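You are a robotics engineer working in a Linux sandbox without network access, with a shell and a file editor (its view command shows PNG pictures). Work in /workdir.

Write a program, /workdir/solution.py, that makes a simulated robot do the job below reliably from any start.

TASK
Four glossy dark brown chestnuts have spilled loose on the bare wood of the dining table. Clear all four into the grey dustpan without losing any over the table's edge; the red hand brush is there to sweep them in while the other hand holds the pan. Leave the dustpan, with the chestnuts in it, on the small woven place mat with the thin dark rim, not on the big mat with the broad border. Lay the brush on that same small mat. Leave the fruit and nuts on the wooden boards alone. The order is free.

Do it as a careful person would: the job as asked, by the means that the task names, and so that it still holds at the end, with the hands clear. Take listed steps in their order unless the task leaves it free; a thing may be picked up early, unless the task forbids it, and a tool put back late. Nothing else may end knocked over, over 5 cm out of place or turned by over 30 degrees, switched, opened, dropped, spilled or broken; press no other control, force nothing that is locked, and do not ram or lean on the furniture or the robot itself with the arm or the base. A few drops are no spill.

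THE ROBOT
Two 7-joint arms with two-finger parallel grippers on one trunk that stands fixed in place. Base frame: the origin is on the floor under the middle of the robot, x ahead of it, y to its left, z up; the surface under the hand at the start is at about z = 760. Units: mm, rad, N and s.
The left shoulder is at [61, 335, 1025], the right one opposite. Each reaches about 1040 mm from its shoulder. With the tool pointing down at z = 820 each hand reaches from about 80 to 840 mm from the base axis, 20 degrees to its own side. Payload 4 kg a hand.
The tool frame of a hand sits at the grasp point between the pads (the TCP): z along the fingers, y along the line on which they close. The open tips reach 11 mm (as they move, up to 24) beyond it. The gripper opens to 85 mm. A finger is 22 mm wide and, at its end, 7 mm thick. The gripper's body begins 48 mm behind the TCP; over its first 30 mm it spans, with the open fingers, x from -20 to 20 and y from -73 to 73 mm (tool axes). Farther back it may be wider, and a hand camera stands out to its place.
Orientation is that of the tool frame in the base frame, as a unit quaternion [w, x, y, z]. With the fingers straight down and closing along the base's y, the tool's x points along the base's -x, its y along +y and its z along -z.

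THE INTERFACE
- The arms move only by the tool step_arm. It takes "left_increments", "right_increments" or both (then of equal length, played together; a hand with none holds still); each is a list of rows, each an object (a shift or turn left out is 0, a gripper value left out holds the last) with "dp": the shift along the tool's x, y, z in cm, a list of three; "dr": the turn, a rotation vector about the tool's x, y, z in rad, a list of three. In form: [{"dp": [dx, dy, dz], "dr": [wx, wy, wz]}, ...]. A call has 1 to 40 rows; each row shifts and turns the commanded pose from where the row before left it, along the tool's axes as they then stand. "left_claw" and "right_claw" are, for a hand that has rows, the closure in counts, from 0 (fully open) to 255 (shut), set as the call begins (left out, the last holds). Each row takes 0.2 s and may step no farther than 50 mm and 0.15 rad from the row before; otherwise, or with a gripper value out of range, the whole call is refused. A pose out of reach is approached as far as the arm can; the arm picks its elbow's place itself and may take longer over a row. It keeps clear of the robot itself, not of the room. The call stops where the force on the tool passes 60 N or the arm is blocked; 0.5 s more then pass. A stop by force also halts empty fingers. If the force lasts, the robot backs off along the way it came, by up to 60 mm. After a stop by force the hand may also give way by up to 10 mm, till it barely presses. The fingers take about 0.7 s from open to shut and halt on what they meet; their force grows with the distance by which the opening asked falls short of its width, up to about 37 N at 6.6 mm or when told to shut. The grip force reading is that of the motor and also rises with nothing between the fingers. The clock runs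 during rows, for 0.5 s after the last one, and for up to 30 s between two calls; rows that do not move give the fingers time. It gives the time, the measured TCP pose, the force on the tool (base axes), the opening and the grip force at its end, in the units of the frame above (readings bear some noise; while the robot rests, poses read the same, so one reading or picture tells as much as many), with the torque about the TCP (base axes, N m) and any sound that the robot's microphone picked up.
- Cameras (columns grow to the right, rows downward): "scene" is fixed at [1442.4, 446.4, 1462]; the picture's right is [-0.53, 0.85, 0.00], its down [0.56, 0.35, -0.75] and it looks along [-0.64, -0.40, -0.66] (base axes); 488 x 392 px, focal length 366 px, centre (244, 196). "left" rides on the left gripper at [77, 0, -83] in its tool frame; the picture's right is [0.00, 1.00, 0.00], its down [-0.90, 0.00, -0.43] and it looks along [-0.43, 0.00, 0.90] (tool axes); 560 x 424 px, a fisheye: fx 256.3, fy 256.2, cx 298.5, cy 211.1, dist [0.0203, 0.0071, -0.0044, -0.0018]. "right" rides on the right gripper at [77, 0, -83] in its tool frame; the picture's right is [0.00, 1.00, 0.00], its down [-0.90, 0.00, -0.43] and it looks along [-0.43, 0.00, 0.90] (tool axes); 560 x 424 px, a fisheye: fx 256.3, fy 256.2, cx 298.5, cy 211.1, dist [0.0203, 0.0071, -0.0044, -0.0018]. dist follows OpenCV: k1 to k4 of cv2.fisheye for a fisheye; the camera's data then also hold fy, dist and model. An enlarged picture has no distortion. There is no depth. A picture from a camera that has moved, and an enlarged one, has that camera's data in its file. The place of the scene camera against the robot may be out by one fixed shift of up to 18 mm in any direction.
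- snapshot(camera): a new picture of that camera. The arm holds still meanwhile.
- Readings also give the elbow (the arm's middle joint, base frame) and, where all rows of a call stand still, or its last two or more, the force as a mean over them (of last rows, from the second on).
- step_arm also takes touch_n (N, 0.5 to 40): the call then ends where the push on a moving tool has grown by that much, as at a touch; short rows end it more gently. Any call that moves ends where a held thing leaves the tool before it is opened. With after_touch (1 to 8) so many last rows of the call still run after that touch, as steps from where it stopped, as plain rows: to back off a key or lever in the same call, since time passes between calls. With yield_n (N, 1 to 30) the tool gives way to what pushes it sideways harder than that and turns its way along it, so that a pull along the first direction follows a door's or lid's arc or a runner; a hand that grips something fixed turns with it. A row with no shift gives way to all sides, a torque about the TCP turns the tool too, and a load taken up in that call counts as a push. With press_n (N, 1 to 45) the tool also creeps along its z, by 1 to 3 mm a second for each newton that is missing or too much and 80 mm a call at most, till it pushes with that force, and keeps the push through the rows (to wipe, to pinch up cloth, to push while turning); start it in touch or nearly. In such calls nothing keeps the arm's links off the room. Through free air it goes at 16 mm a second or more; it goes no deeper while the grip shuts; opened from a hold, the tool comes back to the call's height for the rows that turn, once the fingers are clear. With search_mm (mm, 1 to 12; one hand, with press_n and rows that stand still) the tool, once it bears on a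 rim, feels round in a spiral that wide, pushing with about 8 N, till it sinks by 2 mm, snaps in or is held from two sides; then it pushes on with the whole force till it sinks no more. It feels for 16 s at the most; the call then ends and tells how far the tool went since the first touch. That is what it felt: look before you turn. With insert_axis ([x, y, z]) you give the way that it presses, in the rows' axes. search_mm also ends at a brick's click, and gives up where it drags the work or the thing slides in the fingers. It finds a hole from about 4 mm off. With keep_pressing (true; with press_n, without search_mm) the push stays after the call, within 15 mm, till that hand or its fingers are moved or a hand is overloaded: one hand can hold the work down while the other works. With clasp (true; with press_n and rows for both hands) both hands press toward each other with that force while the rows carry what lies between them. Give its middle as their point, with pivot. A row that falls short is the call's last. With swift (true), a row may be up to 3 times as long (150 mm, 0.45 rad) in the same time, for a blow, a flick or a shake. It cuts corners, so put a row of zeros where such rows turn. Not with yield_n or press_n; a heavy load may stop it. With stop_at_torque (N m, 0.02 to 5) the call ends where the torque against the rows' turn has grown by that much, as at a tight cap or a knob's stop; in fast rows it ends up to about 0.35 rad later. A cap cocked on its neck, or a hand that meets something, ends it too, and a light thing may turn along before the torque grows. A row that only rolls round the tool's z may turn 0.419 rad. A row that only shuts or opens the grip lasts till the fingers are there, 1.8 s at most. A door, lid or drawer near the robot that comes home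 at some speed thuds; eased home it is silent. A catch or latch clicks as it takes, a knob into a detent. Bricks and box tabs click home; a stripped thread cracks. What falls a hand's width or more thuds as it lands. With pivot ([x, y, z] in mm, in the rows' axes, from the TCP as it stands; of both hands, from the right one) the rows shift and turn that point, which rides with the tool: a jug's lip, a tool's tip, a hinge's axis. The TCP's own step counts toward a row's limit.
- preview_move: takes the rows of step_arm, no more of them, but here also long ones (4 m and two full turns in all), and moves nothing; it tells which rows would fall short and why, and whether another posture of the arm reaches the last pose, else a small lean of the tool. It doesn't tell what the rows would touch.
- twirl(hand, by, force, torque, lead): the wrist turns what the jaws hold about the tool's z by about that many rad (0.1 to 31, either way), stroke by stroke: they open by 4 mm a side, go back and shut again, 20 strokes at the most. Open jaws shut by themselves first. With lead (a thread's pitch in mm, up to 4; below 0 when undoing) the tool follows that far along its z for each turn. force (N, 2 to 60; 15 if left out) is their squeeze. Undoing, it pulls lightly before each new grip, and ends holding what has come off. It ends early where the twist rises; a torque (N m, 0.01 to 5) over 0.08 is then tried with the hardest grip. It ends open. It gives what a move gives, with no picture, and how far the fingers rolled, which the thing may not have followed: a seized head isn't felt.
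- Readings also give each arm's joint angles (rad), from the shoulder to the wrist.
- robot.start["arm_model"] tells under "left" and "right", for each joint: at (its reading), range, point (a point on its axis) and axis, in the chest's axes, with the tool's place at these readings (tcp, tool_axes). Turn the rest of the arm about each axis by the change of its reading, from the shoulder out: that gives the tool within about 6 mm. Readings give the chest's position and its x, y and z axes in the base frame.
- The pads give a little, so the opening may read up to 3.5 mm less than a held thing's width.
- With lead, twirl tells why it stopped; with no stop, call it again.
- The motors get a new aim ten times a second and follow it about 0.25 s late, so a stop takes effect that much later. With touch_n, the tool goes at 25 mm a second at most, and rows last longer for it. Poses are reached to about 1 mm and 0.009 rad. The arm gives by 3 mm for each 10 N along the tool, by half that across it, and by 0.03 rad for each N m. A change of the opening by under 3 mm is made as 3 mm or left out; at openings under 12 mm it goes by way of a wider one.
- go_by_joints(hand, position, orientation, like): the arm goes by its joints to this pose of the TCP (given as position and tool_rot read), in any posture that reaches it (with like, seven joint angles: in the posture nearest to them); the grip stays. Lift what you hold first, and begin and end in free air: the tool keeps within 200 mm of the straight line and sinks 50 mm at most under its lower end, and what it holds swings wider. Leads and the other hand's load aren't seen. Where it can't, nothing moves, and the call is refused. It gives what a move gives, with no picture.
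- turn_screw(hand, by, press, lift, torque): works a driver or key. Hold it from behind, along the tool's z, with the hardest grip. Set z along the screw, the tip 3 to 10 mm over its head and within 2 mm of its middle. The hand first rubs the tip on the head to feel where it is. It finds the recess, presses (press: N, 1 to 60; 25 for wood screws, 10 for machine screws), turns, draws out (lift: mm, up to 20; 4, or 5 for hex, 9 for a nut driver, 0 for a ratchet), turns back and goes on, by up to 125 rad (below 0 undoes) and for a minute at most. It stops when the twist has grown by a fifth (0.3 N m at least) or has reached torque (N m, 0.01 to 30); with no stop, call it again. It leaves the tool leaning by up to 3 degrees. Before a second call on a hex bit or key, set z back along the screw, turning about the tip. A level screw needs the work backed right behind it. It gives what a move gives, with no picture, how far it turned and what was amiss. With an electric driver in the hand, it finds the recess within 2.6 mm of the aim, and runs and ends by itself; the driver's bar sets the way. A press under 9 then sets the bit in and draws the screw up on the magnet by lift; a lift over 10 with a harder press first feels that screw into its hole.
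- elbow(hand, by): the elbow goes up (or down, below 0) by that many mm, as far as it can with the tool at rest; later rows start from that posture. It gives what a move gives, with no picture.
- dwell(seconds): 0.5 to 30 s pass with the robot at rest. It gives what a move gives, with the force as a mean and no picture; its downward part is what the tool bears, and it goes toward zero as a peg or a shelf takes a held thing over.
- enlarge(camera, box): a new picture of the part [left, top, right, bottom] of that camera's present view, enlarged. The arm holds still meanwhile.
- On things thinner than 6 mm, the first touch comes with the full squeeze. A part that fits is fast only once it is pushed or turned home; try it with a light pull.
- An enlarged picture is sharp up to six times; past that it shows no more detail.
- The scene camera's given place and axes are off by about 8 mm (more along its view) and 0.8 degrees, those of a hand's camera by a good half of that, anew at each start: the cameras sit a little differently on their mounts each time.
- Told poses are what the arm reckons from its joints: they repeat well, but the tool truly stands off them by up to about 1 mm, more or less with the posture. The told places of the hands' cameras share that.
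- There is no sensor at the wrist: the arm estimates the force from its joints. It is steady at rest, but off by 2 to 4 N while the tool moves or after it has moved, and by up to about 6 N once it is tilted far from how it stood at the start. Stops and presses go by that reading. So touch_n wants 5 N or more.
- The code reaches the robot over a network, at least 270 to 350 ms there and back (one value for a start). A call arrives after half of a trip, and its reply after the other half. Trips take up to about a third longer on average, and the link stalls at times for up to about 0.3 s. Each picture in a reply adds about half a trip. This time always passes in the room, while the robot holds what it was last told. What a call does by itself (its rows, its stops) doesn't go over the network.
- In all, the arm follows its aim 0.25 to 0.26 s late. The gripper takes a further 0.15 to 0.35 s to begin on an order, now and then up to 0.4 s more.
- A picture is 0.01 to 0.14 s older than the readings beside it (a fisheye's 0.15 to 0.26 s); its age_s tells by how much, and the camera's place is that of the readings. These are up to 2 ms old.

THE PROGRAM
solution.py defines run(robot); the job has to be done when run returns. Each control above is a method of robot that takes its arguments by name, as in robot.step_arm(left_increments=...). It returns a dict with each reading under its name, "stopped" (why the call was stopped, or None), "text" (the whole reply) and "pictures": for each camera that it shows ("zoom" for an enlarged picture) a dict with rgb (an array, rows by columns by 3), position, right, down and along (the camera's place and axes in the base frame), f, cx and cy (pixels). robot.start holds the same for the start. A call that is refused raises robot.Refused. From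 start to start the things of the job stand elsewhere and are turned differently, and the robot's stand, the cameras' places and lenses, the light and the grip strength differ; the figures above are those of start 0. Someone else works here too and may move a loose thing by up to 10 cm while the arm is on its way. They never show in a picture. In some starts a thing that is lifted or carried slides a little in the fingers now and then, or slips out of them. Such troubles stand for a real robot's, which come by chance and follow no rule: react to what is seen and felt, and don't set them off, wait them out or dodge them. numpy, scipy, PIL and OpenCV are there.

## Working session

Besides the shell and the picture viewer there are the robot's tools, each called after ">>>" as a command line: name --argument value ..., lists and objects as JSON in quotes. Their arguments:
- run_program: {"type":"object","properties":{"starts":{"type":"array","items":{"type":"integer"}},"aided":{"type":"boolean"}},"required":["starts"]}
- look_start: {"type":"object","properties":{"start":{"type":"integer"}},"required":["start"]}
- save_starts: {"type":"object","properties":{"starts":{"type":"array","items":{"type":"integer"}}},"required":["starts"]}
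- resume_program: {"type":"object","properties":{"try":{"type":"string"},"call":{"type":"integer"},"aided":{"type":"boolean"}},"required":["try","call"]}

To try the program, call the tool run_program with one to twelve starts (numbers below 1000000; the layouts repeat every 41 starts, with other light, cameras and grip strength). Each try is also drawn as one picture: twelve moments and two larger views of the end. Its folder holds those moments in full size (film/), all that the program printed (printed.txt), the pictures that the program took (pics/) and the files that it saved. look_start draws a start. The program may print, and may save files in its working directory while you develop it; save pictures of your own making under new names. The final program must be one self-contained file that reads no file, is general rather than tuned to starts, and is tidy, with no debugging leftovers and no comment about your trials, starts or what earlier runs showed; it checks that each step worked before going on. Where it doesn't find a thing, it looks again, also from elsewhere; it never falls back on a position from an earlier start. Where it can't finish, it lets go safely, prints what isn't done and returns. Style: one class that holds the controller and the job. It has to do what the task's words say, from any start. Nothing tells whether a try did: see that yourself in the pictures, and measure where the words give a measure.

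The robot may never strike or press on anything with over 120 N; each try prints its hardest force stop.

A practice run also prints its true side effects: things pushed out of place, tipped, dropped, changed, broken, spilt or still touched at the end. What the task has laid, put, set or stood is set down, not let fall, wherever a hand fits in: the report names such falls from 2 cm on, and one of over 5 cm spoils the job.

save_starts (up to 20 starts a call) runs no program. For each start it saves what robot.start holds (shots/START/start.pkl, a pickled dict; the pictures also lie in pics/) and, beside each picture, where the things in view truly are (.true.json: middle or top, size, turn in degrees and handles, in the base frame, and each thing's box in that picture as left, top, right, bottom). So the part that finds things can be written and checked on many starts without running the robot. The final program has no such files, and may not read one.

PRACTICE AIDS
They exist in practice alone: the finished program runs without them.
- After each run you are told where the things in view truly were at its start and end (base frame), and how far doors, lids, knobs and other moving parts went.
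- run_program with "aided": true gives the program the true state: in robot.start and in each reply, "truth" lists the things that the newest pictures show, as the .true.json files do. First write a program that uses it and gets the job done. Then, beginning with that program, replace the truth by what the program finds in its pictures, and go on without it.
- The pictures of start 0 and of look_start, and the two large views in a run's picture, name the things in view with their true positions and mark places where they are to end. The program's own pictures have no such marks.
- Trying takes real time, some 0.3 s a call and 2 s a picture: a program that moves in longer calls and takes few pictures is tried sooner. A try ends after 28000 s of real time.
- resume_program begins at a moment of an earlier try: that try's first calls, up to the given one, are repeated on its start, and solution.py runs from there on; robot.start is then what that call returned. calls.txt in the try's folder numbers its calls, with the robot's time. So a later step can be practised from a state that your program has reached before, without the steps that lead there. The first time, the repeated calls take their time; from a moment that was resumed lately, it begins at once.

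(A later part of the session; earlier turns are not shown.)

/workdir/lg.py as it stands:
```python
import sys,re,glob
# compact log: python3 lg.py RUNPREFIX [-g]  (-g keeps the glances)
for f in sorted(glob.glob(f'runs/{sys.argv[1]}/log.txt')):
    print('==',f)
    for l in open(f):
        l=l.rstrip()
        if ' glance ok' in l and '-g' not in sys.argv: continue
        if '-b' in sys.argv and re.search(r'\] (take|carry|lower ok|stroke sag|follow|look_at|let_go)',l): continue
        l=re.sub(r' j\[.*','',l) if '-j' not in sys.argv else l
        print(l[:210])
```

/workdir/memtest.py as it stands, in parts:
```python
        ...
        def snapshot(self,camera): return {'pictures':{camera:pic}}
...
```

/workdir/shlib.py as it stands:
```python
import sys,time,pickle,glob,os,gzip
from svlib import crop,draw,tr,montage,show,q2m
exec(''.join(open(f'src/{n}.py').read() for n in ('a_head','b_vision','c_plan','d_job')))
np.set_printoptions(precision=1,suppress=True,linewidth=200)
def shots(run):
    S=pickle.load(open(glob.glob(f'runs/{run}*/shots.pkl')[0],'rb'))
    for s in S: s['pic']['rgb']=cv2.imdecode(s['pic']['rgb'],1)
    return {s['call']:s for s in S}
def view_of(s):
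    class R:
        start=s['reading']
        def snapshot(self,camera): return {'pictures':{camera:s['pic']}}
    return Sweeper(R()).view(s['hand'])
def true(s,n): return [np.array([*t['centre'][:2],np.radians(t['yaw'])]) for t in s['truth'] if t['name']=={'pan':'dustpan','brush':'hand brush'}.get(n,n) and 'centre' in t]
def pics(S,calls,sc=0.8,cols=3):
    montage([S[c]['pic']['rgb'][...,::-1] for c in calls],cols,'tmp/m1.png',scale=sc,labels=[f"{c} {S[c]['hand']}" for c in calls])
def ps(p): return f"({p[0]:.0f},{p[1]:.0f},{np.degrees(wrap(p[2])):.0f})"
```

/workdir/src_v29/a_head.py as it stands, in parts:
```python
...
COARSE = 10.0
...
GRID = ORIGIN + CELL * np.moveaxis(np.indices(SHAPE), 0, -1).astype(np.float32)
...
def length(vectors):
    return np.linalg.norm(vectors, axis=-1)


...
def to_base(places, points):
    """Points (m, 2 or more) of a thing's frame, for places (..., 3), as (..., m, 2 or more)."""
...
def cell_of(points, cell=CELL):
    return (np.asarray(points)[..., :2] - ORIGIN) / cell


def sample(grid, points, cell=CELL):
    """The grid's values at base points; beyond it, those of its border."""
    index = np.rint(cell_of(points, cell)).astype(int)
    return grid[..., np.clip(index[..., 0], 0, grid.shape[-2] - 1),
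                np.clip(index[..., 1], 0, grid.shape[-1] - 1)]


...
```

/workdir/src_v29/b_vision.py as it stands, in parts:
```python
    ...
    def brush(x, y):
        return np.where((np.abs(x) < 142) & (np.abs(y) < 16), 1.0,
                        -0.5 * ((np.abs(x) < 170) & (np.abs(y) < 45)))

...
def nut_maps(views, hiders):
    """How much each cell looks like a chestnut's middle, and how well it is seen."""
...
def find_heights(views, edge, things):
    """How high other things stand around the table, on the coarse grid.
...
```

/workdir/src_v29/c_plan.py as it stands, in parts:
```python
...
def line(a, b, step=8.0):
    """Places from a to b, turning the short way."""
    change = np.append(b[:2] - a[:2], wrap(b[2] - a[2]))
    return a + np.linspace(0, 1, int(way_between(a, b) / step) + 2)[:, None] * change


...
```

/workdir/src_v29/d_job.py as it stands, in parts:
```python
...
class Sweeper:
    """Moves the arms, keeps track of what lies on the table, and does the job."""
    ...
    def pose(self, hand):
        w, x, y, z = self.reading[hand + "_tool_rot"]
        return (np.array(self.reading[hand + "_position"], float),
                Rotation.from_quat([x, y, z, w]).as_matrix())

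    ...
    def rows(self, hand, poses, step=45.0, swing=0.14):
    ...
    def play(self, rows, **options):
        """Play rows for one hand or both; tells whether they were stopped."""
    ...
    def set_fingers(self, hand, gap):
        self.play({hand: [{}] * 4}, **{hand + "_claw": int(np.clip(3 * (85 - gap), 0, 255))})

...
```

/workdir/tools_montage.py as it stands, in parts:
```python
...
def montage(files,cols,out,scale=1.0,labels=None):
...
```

View /workdir/tmp/m1.png

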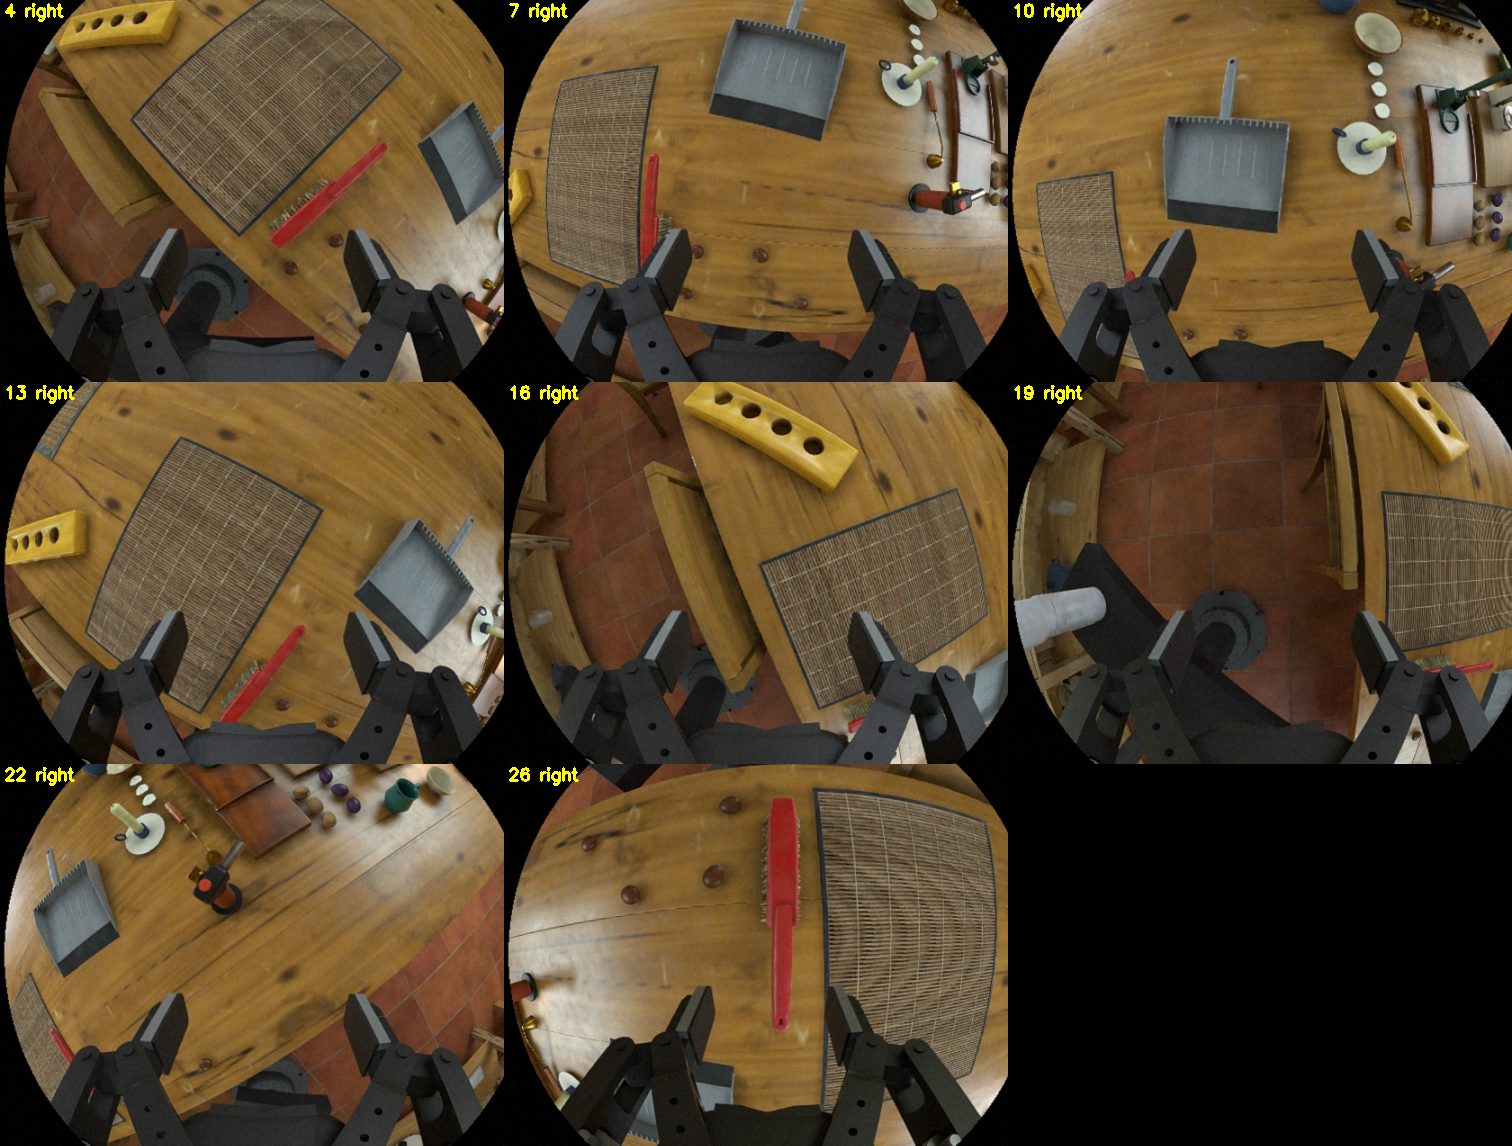

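```bash
cd /workdir; cat > sv2.py <<'EOF'
from shlib import *
import re
def surveys2(pat):
    for d in sorted(glob.glob(f'runs/{pat}')):
        S=shots(d[5:]); a=0; n=0
        for l in open(d+'/log.txt'):
            m=re.match(r'\[\d+ c(\d+)\] (survey|let_go|work)',l)
            if m and m[2]=='let_go': a=int(m[1])
            elif m and m[2]=='survey':
                n+=1; P=lambda k: np.array([float(v) for v in re.search(k+r'\((.*?)\)',l)[1].split(',')])*[1,1,np.pi/180]
                look=re.search(r'(brush[^(]*)\(',l)[1]
                nuts=np.array([[float(v) for v in t.split(',')] for t in re.findall(r'\((.*?)\)',l.split('nuts')[1].split('load')[0])]).reshape(-1,2)
                yield d[5:]+f'#{n}',[S[c] for c in sorted(S) if a<c<=int(m[1])],SimpleNamespace(edge=P('edge'),mat=P('mat'),nuts=nuts,things=[('pan',P('pan')),(look,P(look)),('mat',P('mat'))]+[('chestnut',(*u,0)) for u in nuts])
def top(layer,vmax,sc,k=4):
    im=cv2.applyColorMap(np.uint8(np.clip(layer/vmax*255,0,255)),cv2.COLORMAP_JET); im[layer==0]=255
    im=cv2.resize(im,None,fx=k,fy=k,interpolation=cv2.INTER_NEAREST)
    f=lambda p: tuple(int(v) for v in (cell_of(np.array(p),COARSE)[::-1]+.5)*k)
    a=to_base(sc.edge,[(0,-1500),(0,1500)]); cv2.line(im,f(a[0]),f(a[1]),(0,0,0),1)
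    for u in sc.nuts: cv2.circle(im,f(u),6,(0,0,0),2)
    return im[::-1,::-1][-k*110:,k*20:-k*20].copy()
EOF
cat > tmp/x.py <<'EOF'
from sv2 import *
ims=[]
for pat in ('029_start8224','029_start8219','029_start8217'):
    name,L,sc=next(surveys2(pat)); V=[view_of(s) for s in L]
    w=sum(np.float32(v.weight[::4,::4]) for v in V)
    ims+=[top(w,2,sc),top(find_heights(V,sc.edge,sc.things),220,sc)]
montage(ims,2,'tmp/m1.png',0.9)
EOF
python3 - < tmp/x.py
```

```text
(no output)
```

View /workdir/tmp/m1.png

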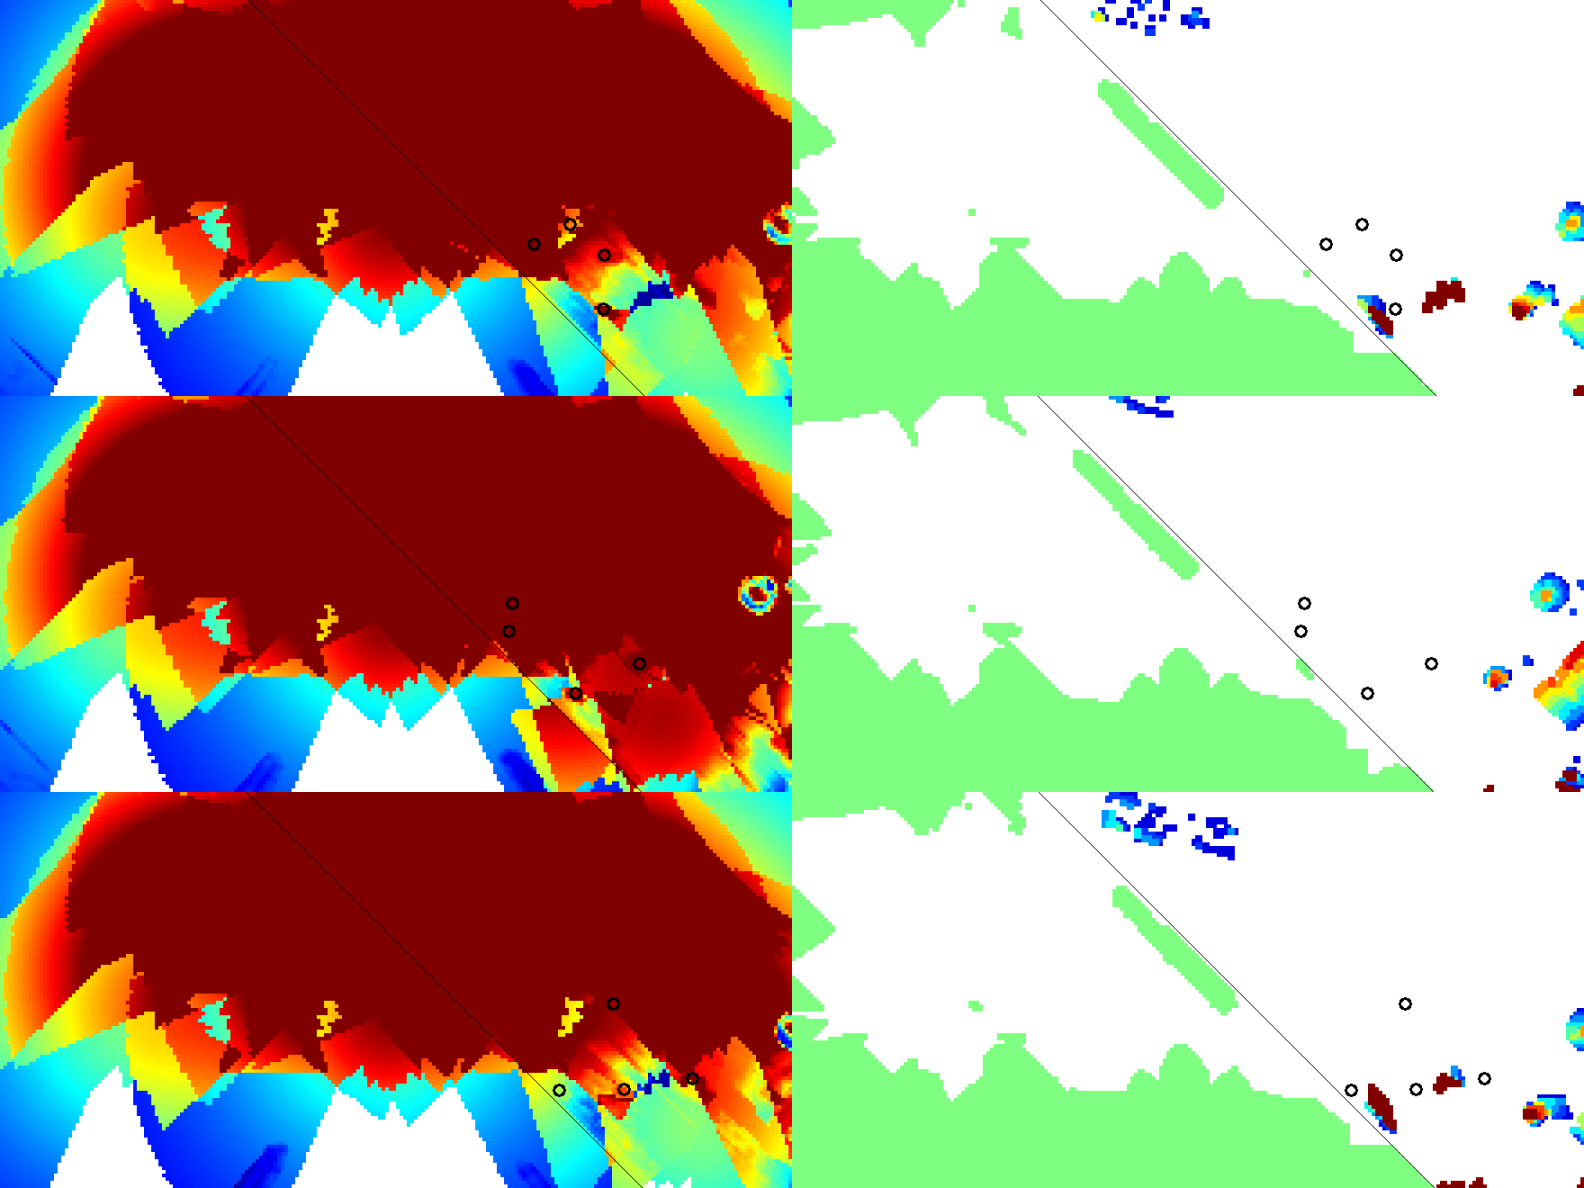

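```bash
cd /workdir; python3 lg.py '029_start8217' -b | cut -c1-190 | head -40
```

```text
== runs/029_start8217/log.txt
[45 c22] survey pan(628,-879,114) brush(376,-470,57) nuts (505,-610) (298,-830) (268,-638) (265,-460) load  mat(771,-378,-45) edge(343,-343,-45)
[209 c84] stroke IN 1 cost 990 (548,-653,-165)->(500,-477,-165)
   plan_sweep #1 NONE 0s
   plan_sweep #2 NONE 0s
   c118 STOP stopped in row 14 (right hand): the held thing left the tool; the commanded pose is now the measured one
[304 c118] EXC in carry RuntimeError('the brush slipped out of the fingers') | pan(792,-358,-45) brush(573,-453,135) nuts (268,-638) (268,-458) (298,-830) load (83,28)
[343 c141] survey pan(791,-359,-45) brush, bristles right(553,-485,130) nuts (300,-828) (260,-635) (265,-460) load (85,27) mat(770,-378,135) edge(340,-342,-45)
[417 c169] lower WRONG sag 31.0
[417 c169] EXC in follow RuntimeError('the pan has slid in the fingers or is on something') | pan(502,-401,-104) brush, bristles right(417,-901,-180) nuts (260,-635) (300,-828) (265,-460) (4
[484 c202] survey pan(648,-376,-75) brush, bristles right(412,-904,-179) nuts (300,-828) (265,-642) (265,-460) load (95,29) mat(770,-378,135) edge(343,-342,-45)
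[552 c231] stroke gather 1 cost 1734 (390,-900,-180)->(390,-774,-180)
[586 c251] stroke gather 1 cost 1121 (312,-835,135)->(402,-746,135)
[620 c271] EXC in glance RuntimeError("a chestnut isn't where it was") | pan(464,-432,-105) brush, bristles right(444,-738,165) nuts (265,-642) (376,-644) load (90,23)
[675 c299] survey pan(463,-432,-106) brush, bristles right(435,-738,165) nuts (375,-652) (260,-640) (265,-458) load (94,27) mat(770,-378,-45) edge(343,-342,-45)
[726 c323] EXC in glance RuntimeError("a chestnut isn't where it was") | pan(462,-432,-106) brush, bristles right(436,-745,164) nuts (260,-640) (375,-652) load (90,23)
[780 c351] survey pan(461,-431,-106) brush, bristles right(434,-748,163) nuts (375,-652) (260,-635) (265,-460) load (97,24) mat(770,-378,135) edge(346,-344,-45)
[806 c360] EXC in glance RuntimeError("a chestnut isn't where it was") | pan(459,-432,-107) brush, bristles right(434,-748,163) nuts (375,-652) (260,-635) load (90,22)
[854 c385] survey pan(457,-432,-107) brush, bristles right(431,-747,163) nuts (375,-652) (262,-642) (265,-460) load (95,25) mat(770,-378,135) edge(346,-344,-45)
[881 c394] EXC in glance RuntimeError("a chestnut isn't where it was") | pan(458,-434,-107) brush, bristles right(431,-747,163) nuts (262,-642) (375,-652) load (89,21)
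[938 c424] survey pan(473,-448,-106) brush, bristles right(434,-748,163) nuts (375,-652) (260,-640) (265,-460) load (96,26) mat(770,-378,135) edge(343,-342,-45)
[965 c433] EXC in glance RuntimeError("a chestnut isn't where it was") | pan(476,-448,-106) brush, bristles right(434,-748,163) nuts (375,-652) (260,-640) load (92,21)
[1016 c460] survey pan(475,-448,-106) brush, bristles right(433,-748,163) nuts (375,-652) (260,-638) (265,-460) load (94,22) mat(770,-378,135) edge(344,-342,-45)
[1044 c469] EXC in glance RuntimeError("a chestnut isn't where it was") | pan(475,-448,-107) brush, bristles right(433,-748,163) nuts (375,-652) (260,-638) load (91,23)
[1091 c494] survey pan(473,-448,-107) brush, bristles right(432,-747,163) nuts (375,-652) (260,-635) (265,-460) load (94,24) mat(770,-378,135) edge(343,-342,-45)
[1118 c503] EXC in glance RuntimeError("a chestnut isn't where it was") | pan(474,-447,-108) brush, bristles right(432,-747,163) nuts (375,-652) (260,-635) load (93,23)
[1166 c528] survey pan(471,-448,-108) brush, bristles right(432,-748,163) nuts (375,-652) (265,-460) (260,-635) load (94,25) mat(770,-378,135) edge(343,-342,-45)
[1193 c537] EXC in glance RuntimeError("a chestnut isn't where it was") | pan(472,-450,-108) brush, bristles right(432,-748,163) nuts (375,-652) (260,-635) load (90,22)
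[1240 c562] survey pan(471,-449,-109) brush, bristles right(432,-747,163) nuts (375,-652) (262,-642) (265,-460) load (94,23) mat(770,-378,135) edge(343,-342,-45)
[1267 c571] EXC in glance RuntimeError("a chestnut isn't where it was") | pan(471,-449,-109) brush, bristles right(432,-747,163) nuts (375,-652) (262,-642) load (92,20)
[1276 c574] END real 3315s pictures 196 mem 460 go_by_joints 871 snapshot 417 step_arm 1868 preview_move 54
```

```bash
cd /workdir; cat > tmp/x.py <<'EOF'
from sv2 import *
S=shots('029_start8217'); cs=[c for c in sorted(S) if c in (270,271,322,323,359,360,393,394)]; print(cs)
pics(S,cs,0.9,3)
for c in cs:
    s=S[c]; v=view_of(s); T=s['things']
    sc,su=nut_maps([v],[('walls',T['pan'].place),(T['brush'].look,T['brush'].place)])
    p=np.array([265,-460.]); m=length(GRID-p)<14
    print(c,s['hand'],'score',sc[m].max(),'support',sample(su,p))
EOF
python3 - < tmp/x.py
```

```text
[270, 271, 322, 323, 360, 394]
270 left score 0.37757555 support 0.2535243
271 right score 0.0 support 0.0
322 left score 0.3909604 support 0.2548399
323 right score 0.0 support 0.0
360 left score 0.39013085 support 0.25801086
394 left score 0.38432482 support 0.25885868
```

View /workdir/tmp/m1.png

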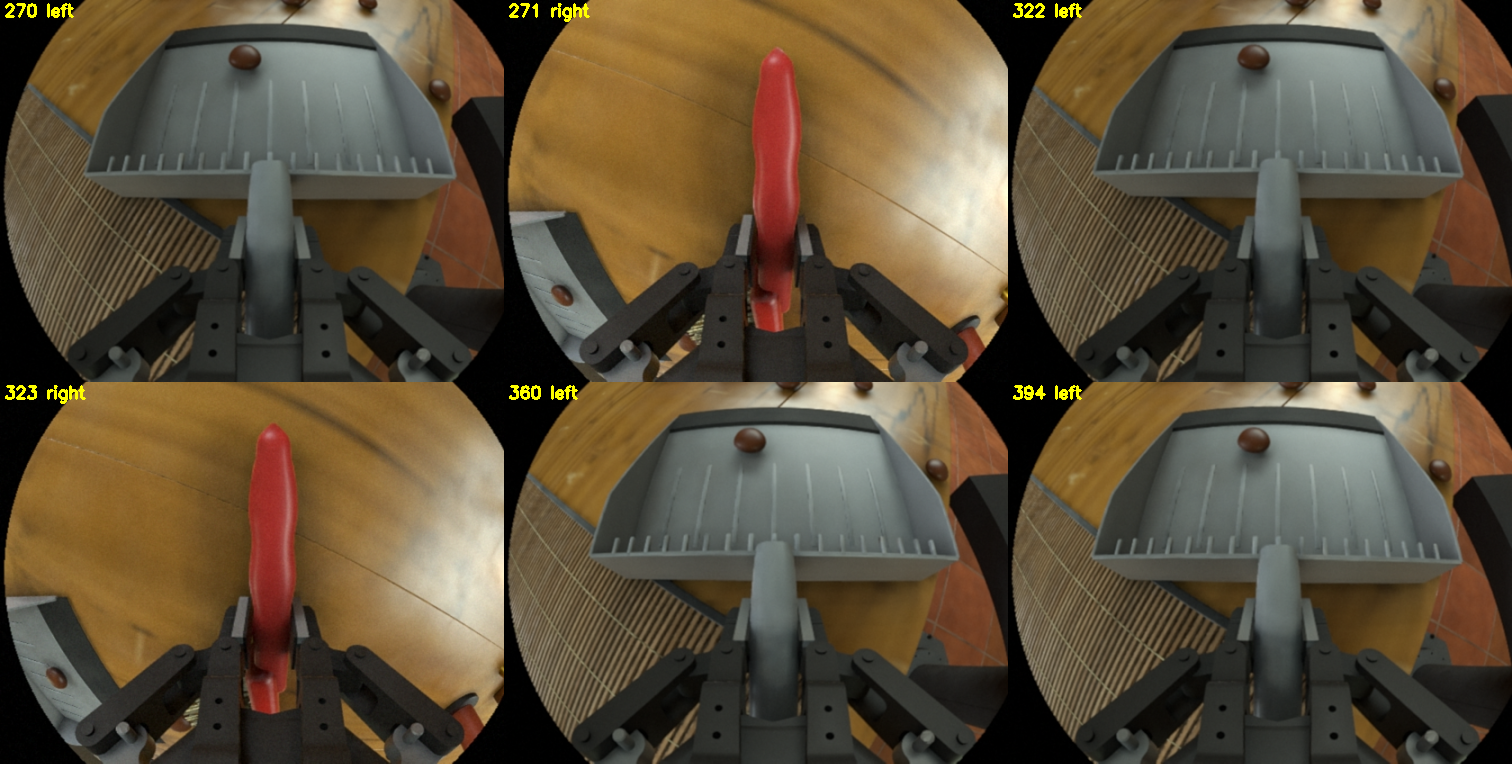

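```bash
cd /workdir; python3 lg.py '029_start8222' | cut -c1-200 | sed -n 1,70p; cat > tmp/x.py <<'EOF'
from sv2 import *
S=shots('029_start8222'); cs=[c for c in sorted(S) if 125<c<175]; print(cs)
pics(S,cs[:12],0.7,4)
EOF
python3 - < tmp/x.py
```

```text
== runs/029_start8222/log.txt
[36 c19] look_at [150. 620.]
[49 c23] survey pan(809,699,-143) brush(423,508,47) nuts (428,392) (540,318) (760,142) (708,310) load  mat(411,808,45) edge(378,375,45)
[49 c23] follow B.P.Pb
[49 c23] take brush:l(-46, 0)+0(423,508,47)
[85 c34] carry brush (525,475,15)(575,450,0)(700,400,15)(708,249,30)
[91 c36] lower ok sag 0.7
[98 c39] take pan:l(20, -121)-0.4(809,699,-143)
[119 c50] carry pan (700,575,-60)
[123 c52] lower ok sag 1.1
[130 c55] take pan:l(-85, 0)+0.75(700,575,-60)
[157 c66] carry pan (650,525,-60)(620,521,-60)
[167 c70] lower WRONG sag 18.0
[167 c70] EXC in follow RuntimeError('the pan has slid in the fingers or is on something') | pan(620,520,-60) brush(708,249,30) nuts (550,325) (708,310) (435,398) (760,142) (642,481) load
[167 c70] let_go
[173 c73] carry pan (775,600,-45)
[178 c75] lower ok sag 18.7
[216 c97] look_at [200. 650.]
[226 c100] survey pan(775,603,-45) brush(703,245,30) nuts (428,392) (540,320) (712,310) (760,142) load  mat(412,808,45) edge(378,375,45)
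[226 c100] follow Pb
[226 c100] take pan:l(-85, 0)+0.75(775,603,-45)
[256 c111] carry pan (625,521,-60)
[262 c113] lower ok sag 1.0
[262 c113] take brush:r(-54, 0)+0.7(703,245,30)
[284 c124] carry brush (713,249,30)
[288 c126] lower ok sag -0.5
[288 c128] stroke IN 1 cost 639 (713,249,30)->(622,407,30)
[304 c134] carry brush (688,296,30)
[304 c134] stroke sag -0.5
[304 c136] follow bP
[312 c139] carry brush (708,78,15)
[321 c143] lower WRONG sag 23.0
[321 c143] EXC in follow RuntimeError('the brush has slid in the fingers or is on something') | pan(626,522,-60) brush(708,79,15) nuts (752,145) (428,392) (540,320) (732,85) load (78,-30)
[321 c143] let_go
[326 c146] carry brush (800,25,15)
[331 c148] lower ok sag 17.3
[373 c173] look_at [200. 670.]
[410 c192] EXC in survey RuntimeError("can't find the brush") | pan(626,522,-60) brush(800,25,15) nuts (752,145) (428,392) (540,320) (732,85) load (78,-30)
[410 c192] let_go
[443 c211] look_at [200. 670.]
[484 c230] EXC in survey RuntimeError("can't find the brush") | pan(626,522,-60) brush(800,25,15) nuts (752,145) (428,392) (540,320) (732,85) load (78,-30)
[484 c230] let_go
[519 c249] look_at [200. 660.]
[559 c268] EXC in survey RuntimeError("can't find the brush") | pan(626,522,-60) brush(800,25,15) nuts (752,145) (428,392) (540,320) (732,85) load (78,-30)
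[559 c268] let_go
[595 c287] look_at [200. 670.]
[635 c306] EXC in survey RuntimeError("can't find the brush") | pan(626,522,-60) brush(800,25,15) nuts (752,145) (428,392) (540,320) (732,85) load (78,-30)
[635 c306] let_go
[669 c325] look_at [200. 670.]
[706 c344] EXC in survey RuntimeError("can't find the brush") | pan(626,522,-60) brush(800,25,15) nuts (752,145) (428,392) (540,320) (732,85) load (78,-30)
[706 c344] let_go
[706 c344] END real 1893s pictures 155 mem 456 go_by_joints 559 snapshot 350 step_arm 888 preview_move 17
[127, 128, 135, 136, 157, 158, 160, 161, 163, 164, 166, 167, 169, 170, 172, 173]
```

View /workdir/tmp/m1.png

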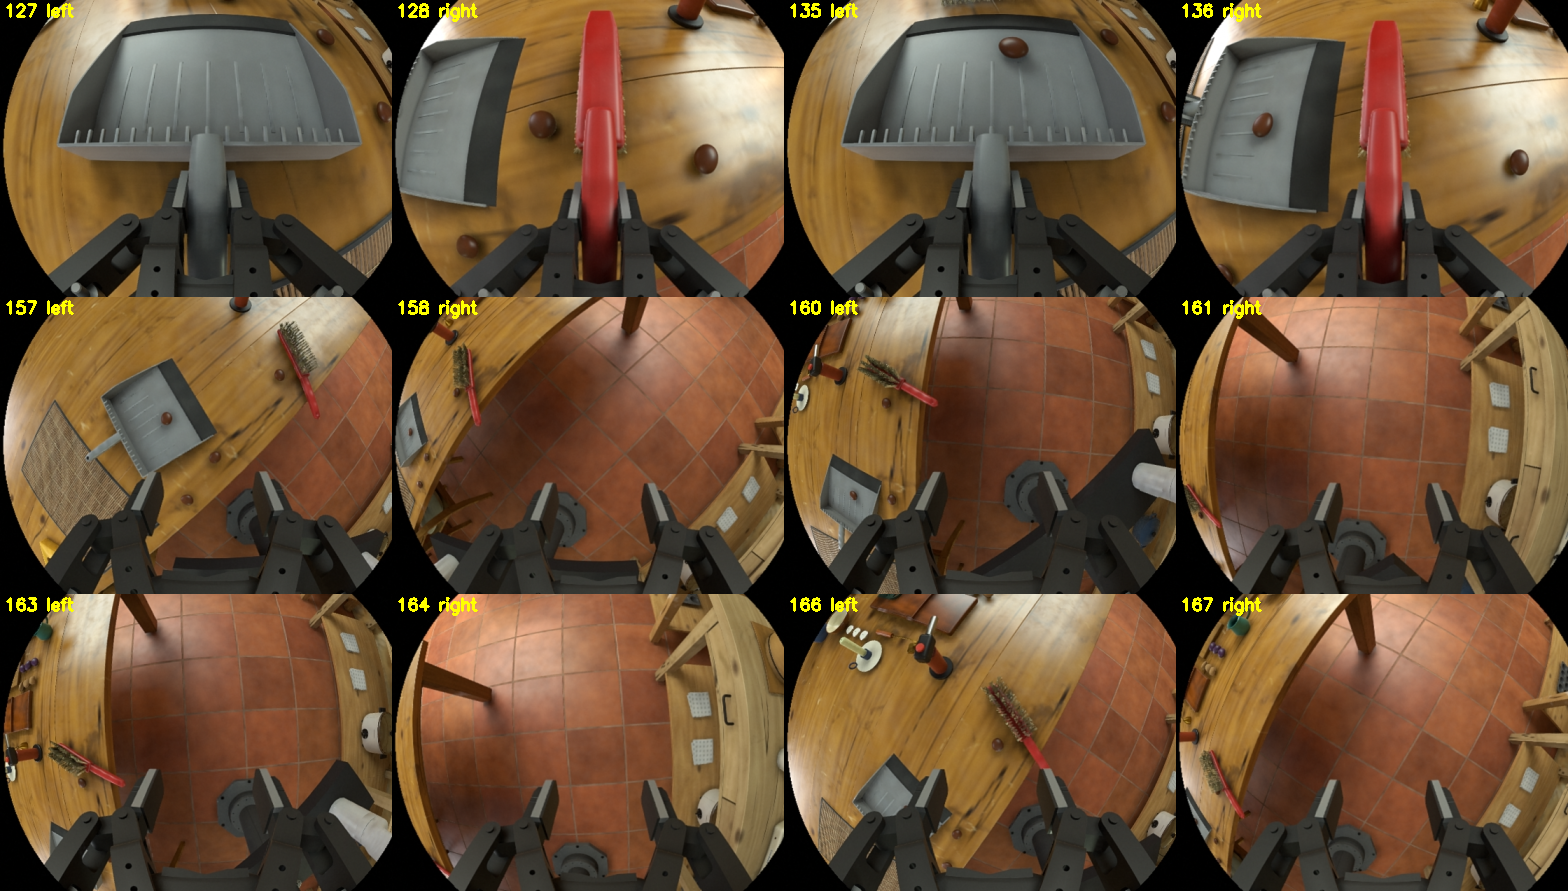

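```bash
cd /workdir; cat tmp/probe.py | head -50; sed -n '/^13[6-9] /,/^153 /p' runs/029_start8222/moves.txt; sed -n 140,156p runs/029_start8222/calls.txt | cut -c1-150; grep -h "WRONG" runs/02[6-9]*/log.txt | wc -l
```

```text
def run(robot):
    s = Sweeper(robot)
    def show(tag):
        o = robot.snapshot(camera="right")
        print(tag, s.reading["time_s"], s.reading["right_position"], s.reading["right_ft_force"], s.reading["right_wrist_torque"], s.reading["right_finger_gap"], [(np.round(t["centre"]).tolist(), t["yaw"], t.get("tilt")) for t in o["truth"] if "centre" in t and t["name"] == "hand brush"])
    def up(d, **k):
        p, R = s.pose("right"); s.play({"right": s.rows("right", [(p + [0, 0, d], R)], 2 if k else 8)}, **k)
    show("held"); robot.enlarge(camera="scene", box=[100, 130, 240, 242])
    s.set_fingers("right", 62); show("62")
    up(60); show("end")
138 308.6 r4.2 right 2  [641.4, 268.6, 831.7] F [1.8, 1.9, -0.8] [-0.01, -0.07, 0.21] 21.9 
139 312.4 r12.5 right 15  [655.5, 64.0, 853.4] F [2.1, 1.0, -3.3] [-0.02, 0.29, -0.04] 21.9 
140 313.8 r4.3 right 3  [655.2, 64.2, 849.9] F [1.7, 0.4, -2.7] [-0.09, 0.23, 0.17] 21.9 
141 316.3 r8.8 right 20 6 [656.2, 63.8, 841.2] F [1.0, 0.9, -1.6] [0.3, -0.34, -0.11] 21.9 stopped in row 8 (right hand): the force on the to
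142 318.1 r5.7 right 5  [655.7, 65.2, 859.7] F [1.5, 0.4, -2.6] [0.16, 0.07, 0.13] 21.9 
143 321.3 r8.8 right 25 6 [655.4, 65.3, 845.0] F [2.5, 0.9, -0.1] [0.26, -0.13, 0.16] 21.9 stopped in row 12 (right hand): the force on the t
145 323.8 r5.9 right 6  [656.5, 64.7, 877.2] F [1.3, 0.6, -3.0] [0.02, 0.11, -0.03] 21.9 
146 326.2 r8.2 right 8  [747.3, 11.3, 856.1] F [3.3, 0.6, -2.9] [-0.1, 0.53, 0.23] 21.9 
147 327.7 r4.9 right 3  [747.7, 11.1, 852.9] F [1.5, -0.1, -2.4] [0.05, 0.29, 0.19] 21.9 
148 330.7 r12.2 right 21 6 [748.2, 11.7, 839.3] F [1.0, -0.6, -1.5] [0.19, -0.25, 0.27] 21.9 stopped in row 11 (right hand): the force on the t
149 333.0 r6.3 right 5  [748.3, 11.8, 839.3] F [1.6, 0.3, -0.2] [0.03, 0.12, 0.09] 27.6 
150 335.4 r6.5 right 5  [748.3, 11.9, 839.3] F [1.6, 0.3, -0.2] [0.03, 0.11, 0.1] 61.5 
151 337.4 r4.8 right 6  [748.3, 12.1, 1020.1] F [1.9, 1.5, -1.0] [0.28, -0.03, 0.21] 61.5 
152 339.5 r4.7 left 5  [583.1, 595.6, 805.0] F [1.6, -1.3, 1.8] [0.25, 0.45, 0.09] 28.5 
153 341.9 r4.3 left 5  [583.1, 595.6, 805.0] F [1.7, -1.3, 1.8] [0.27, 0.44, 0.09] 62.4 
140 313.8 s step_arm
141 316.3 s step_arm
142 318.1 s step_arm
143 321.3 s step_arm
144 321.8 s preview_move
145 323.8 s step_arm
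146 326.2 s step_arm
147 327.7 s step_arm
148 330.7 s step_arm
149 333.0 s step_arm
150 335.4 s step_arm
151 337.4 s step_arm
152 339.5 s step_arm
153 341.9 s step_arm
154 344.3 s step_arm
155 347.1 s go_by_joints
156 353.0 s go_by_joints
9
```

```bash
cd /workdir; cat > tmp/probe.py <<'EOF'


def run(robot):
    s = Sweeper(robot)
    def show(tag):
        o = robot.snapshot(camera="right")
        print(tag, s.reading["time_s"], s.reading["right_position"], s.reading["right_ft_force"], s.reading["right_wrist_torque"], s.reading["right_finger_gap"], [(np.round(t["centre"],1).tolist(), t["yaw"], t.get("tilt")) for t in o["truth"] if "centre" in t and t["name"] == "hand brush"])
    def up(d, **k):
        p, R = s.pose("right"); s.play({"right": s.rows("right", [(p + [0, 0, d], R)], 2 if k else 8)}, **k)
    show("held")
    s.set_fingers("right", 28); show("28")
    s.set_fingers("right", 62); show("62")
    up(60); show("end")
EOF
cat src/a_head.py src/b_vision.py src/c_plan.py src/d_job.py tmp/probe.py > solution.py
```

```text
(no output)
```

>>> resume_program --try "029_start8222" --call 148 --aided true

```text
start 8222: the program ran to its end; ended at 343 s after 7 calls; force stops 0; side effects: dustpan is still touched; picture: runs/030_start8222/film.png
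truly, at the start (base frame, mm): chestnut middle [544.0, 323.0, 769.0], turned 144.0 degrees; dustpan top [774.0, 676.0, 765.0], turned -144.0 degrees; chestnut middle [431.0, 397.0, 770.0], turned 60.0 degrees; chestnut middle [764.0, 146.0, 769.0], turned -176.0 degrees; chestnut middle [710.0, 317.0, 769.0], turned -103.0 degrees; dustpan middle [805.0, 699.0, 792.0], turned -144.0 degrees; bamboo place mat middle [410.0, 806.0, 762.0], turned 135.0 degrees; hand brush middle [420.0, 508.0, 799.0], turned 48.0 degrees
truly, at the end (base frame, mm): chestnut middle [544.0, 323.0, 769.0], turned 144.0 degrees; dustpan top [641.0, 495.0, 765.0], turned -60.0 degrees; chestnut middle [431.0, 397.0, 770.0], turned 60.0 degrees; chestnut middle [764.0, 146.0, 769.0], turned -176.0 degrees; chestnut middle [644.0, 444.0, 774.0], turned -150.0 degrees; dustpan middle [622.0, 528.0, 792.0], turned -60.0 degrees; bamboo place mat middle [410.0, 806.0, 762.0], turned 135.0 degrees; hand brush middle [811.0, 28.0, 799.0], turned 15.0 degrees; torch spark button middle [997.0, 244.0, 908.0], slid to -0.0 (shut 0.0, open 4.0); cook's torch middle [1025.0, 230.0, 832.0], turned 65.0 degrees; torch gas valve middle [1015.0, 264.0, 887.0], turned to 0.0 degrees (shut 0.0, open 90.0)
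truly, parts that move: torch spark button slides from 0 (shut) to 4 (open) mm: -0 at the start, -0 to -0 on the way, -0 at the end; torch gas valve turns from 0 (shut) to 90 (open) degrees: 0 at the start, 0 to 0 on the way, 0 at the end
held 333.0 [748.4, 11.8, 825.9] [2.1, -0.9, 1.8] [0.26, 0.17, 0.3] 21.9 [([812.0, 28.0, 799.0], 15.0, 0)]
28 335.7 [748.3, 11.7, 826.0] [1.4, 0.0, 1.7] [0.14, 0.17, 0.12] 28.5 [([811.0, 28.0, 799.0], 15.0, 0)]
62 338.6 [748.3, 11.7, 825.9] [1.3, 0.0, 1.8] [0.13, 0.18, 0.11] 62.4 [([811.0, 28.0, 799.0], 15.0, 0)]
end 341.9 [747.6, 11.4, 885.6] [2.4, 0.4, -0.9] [0.17, 0.15, -0.06] 62.4 [([811.0, 28.0, 799.0], 15.0, 0)]
```

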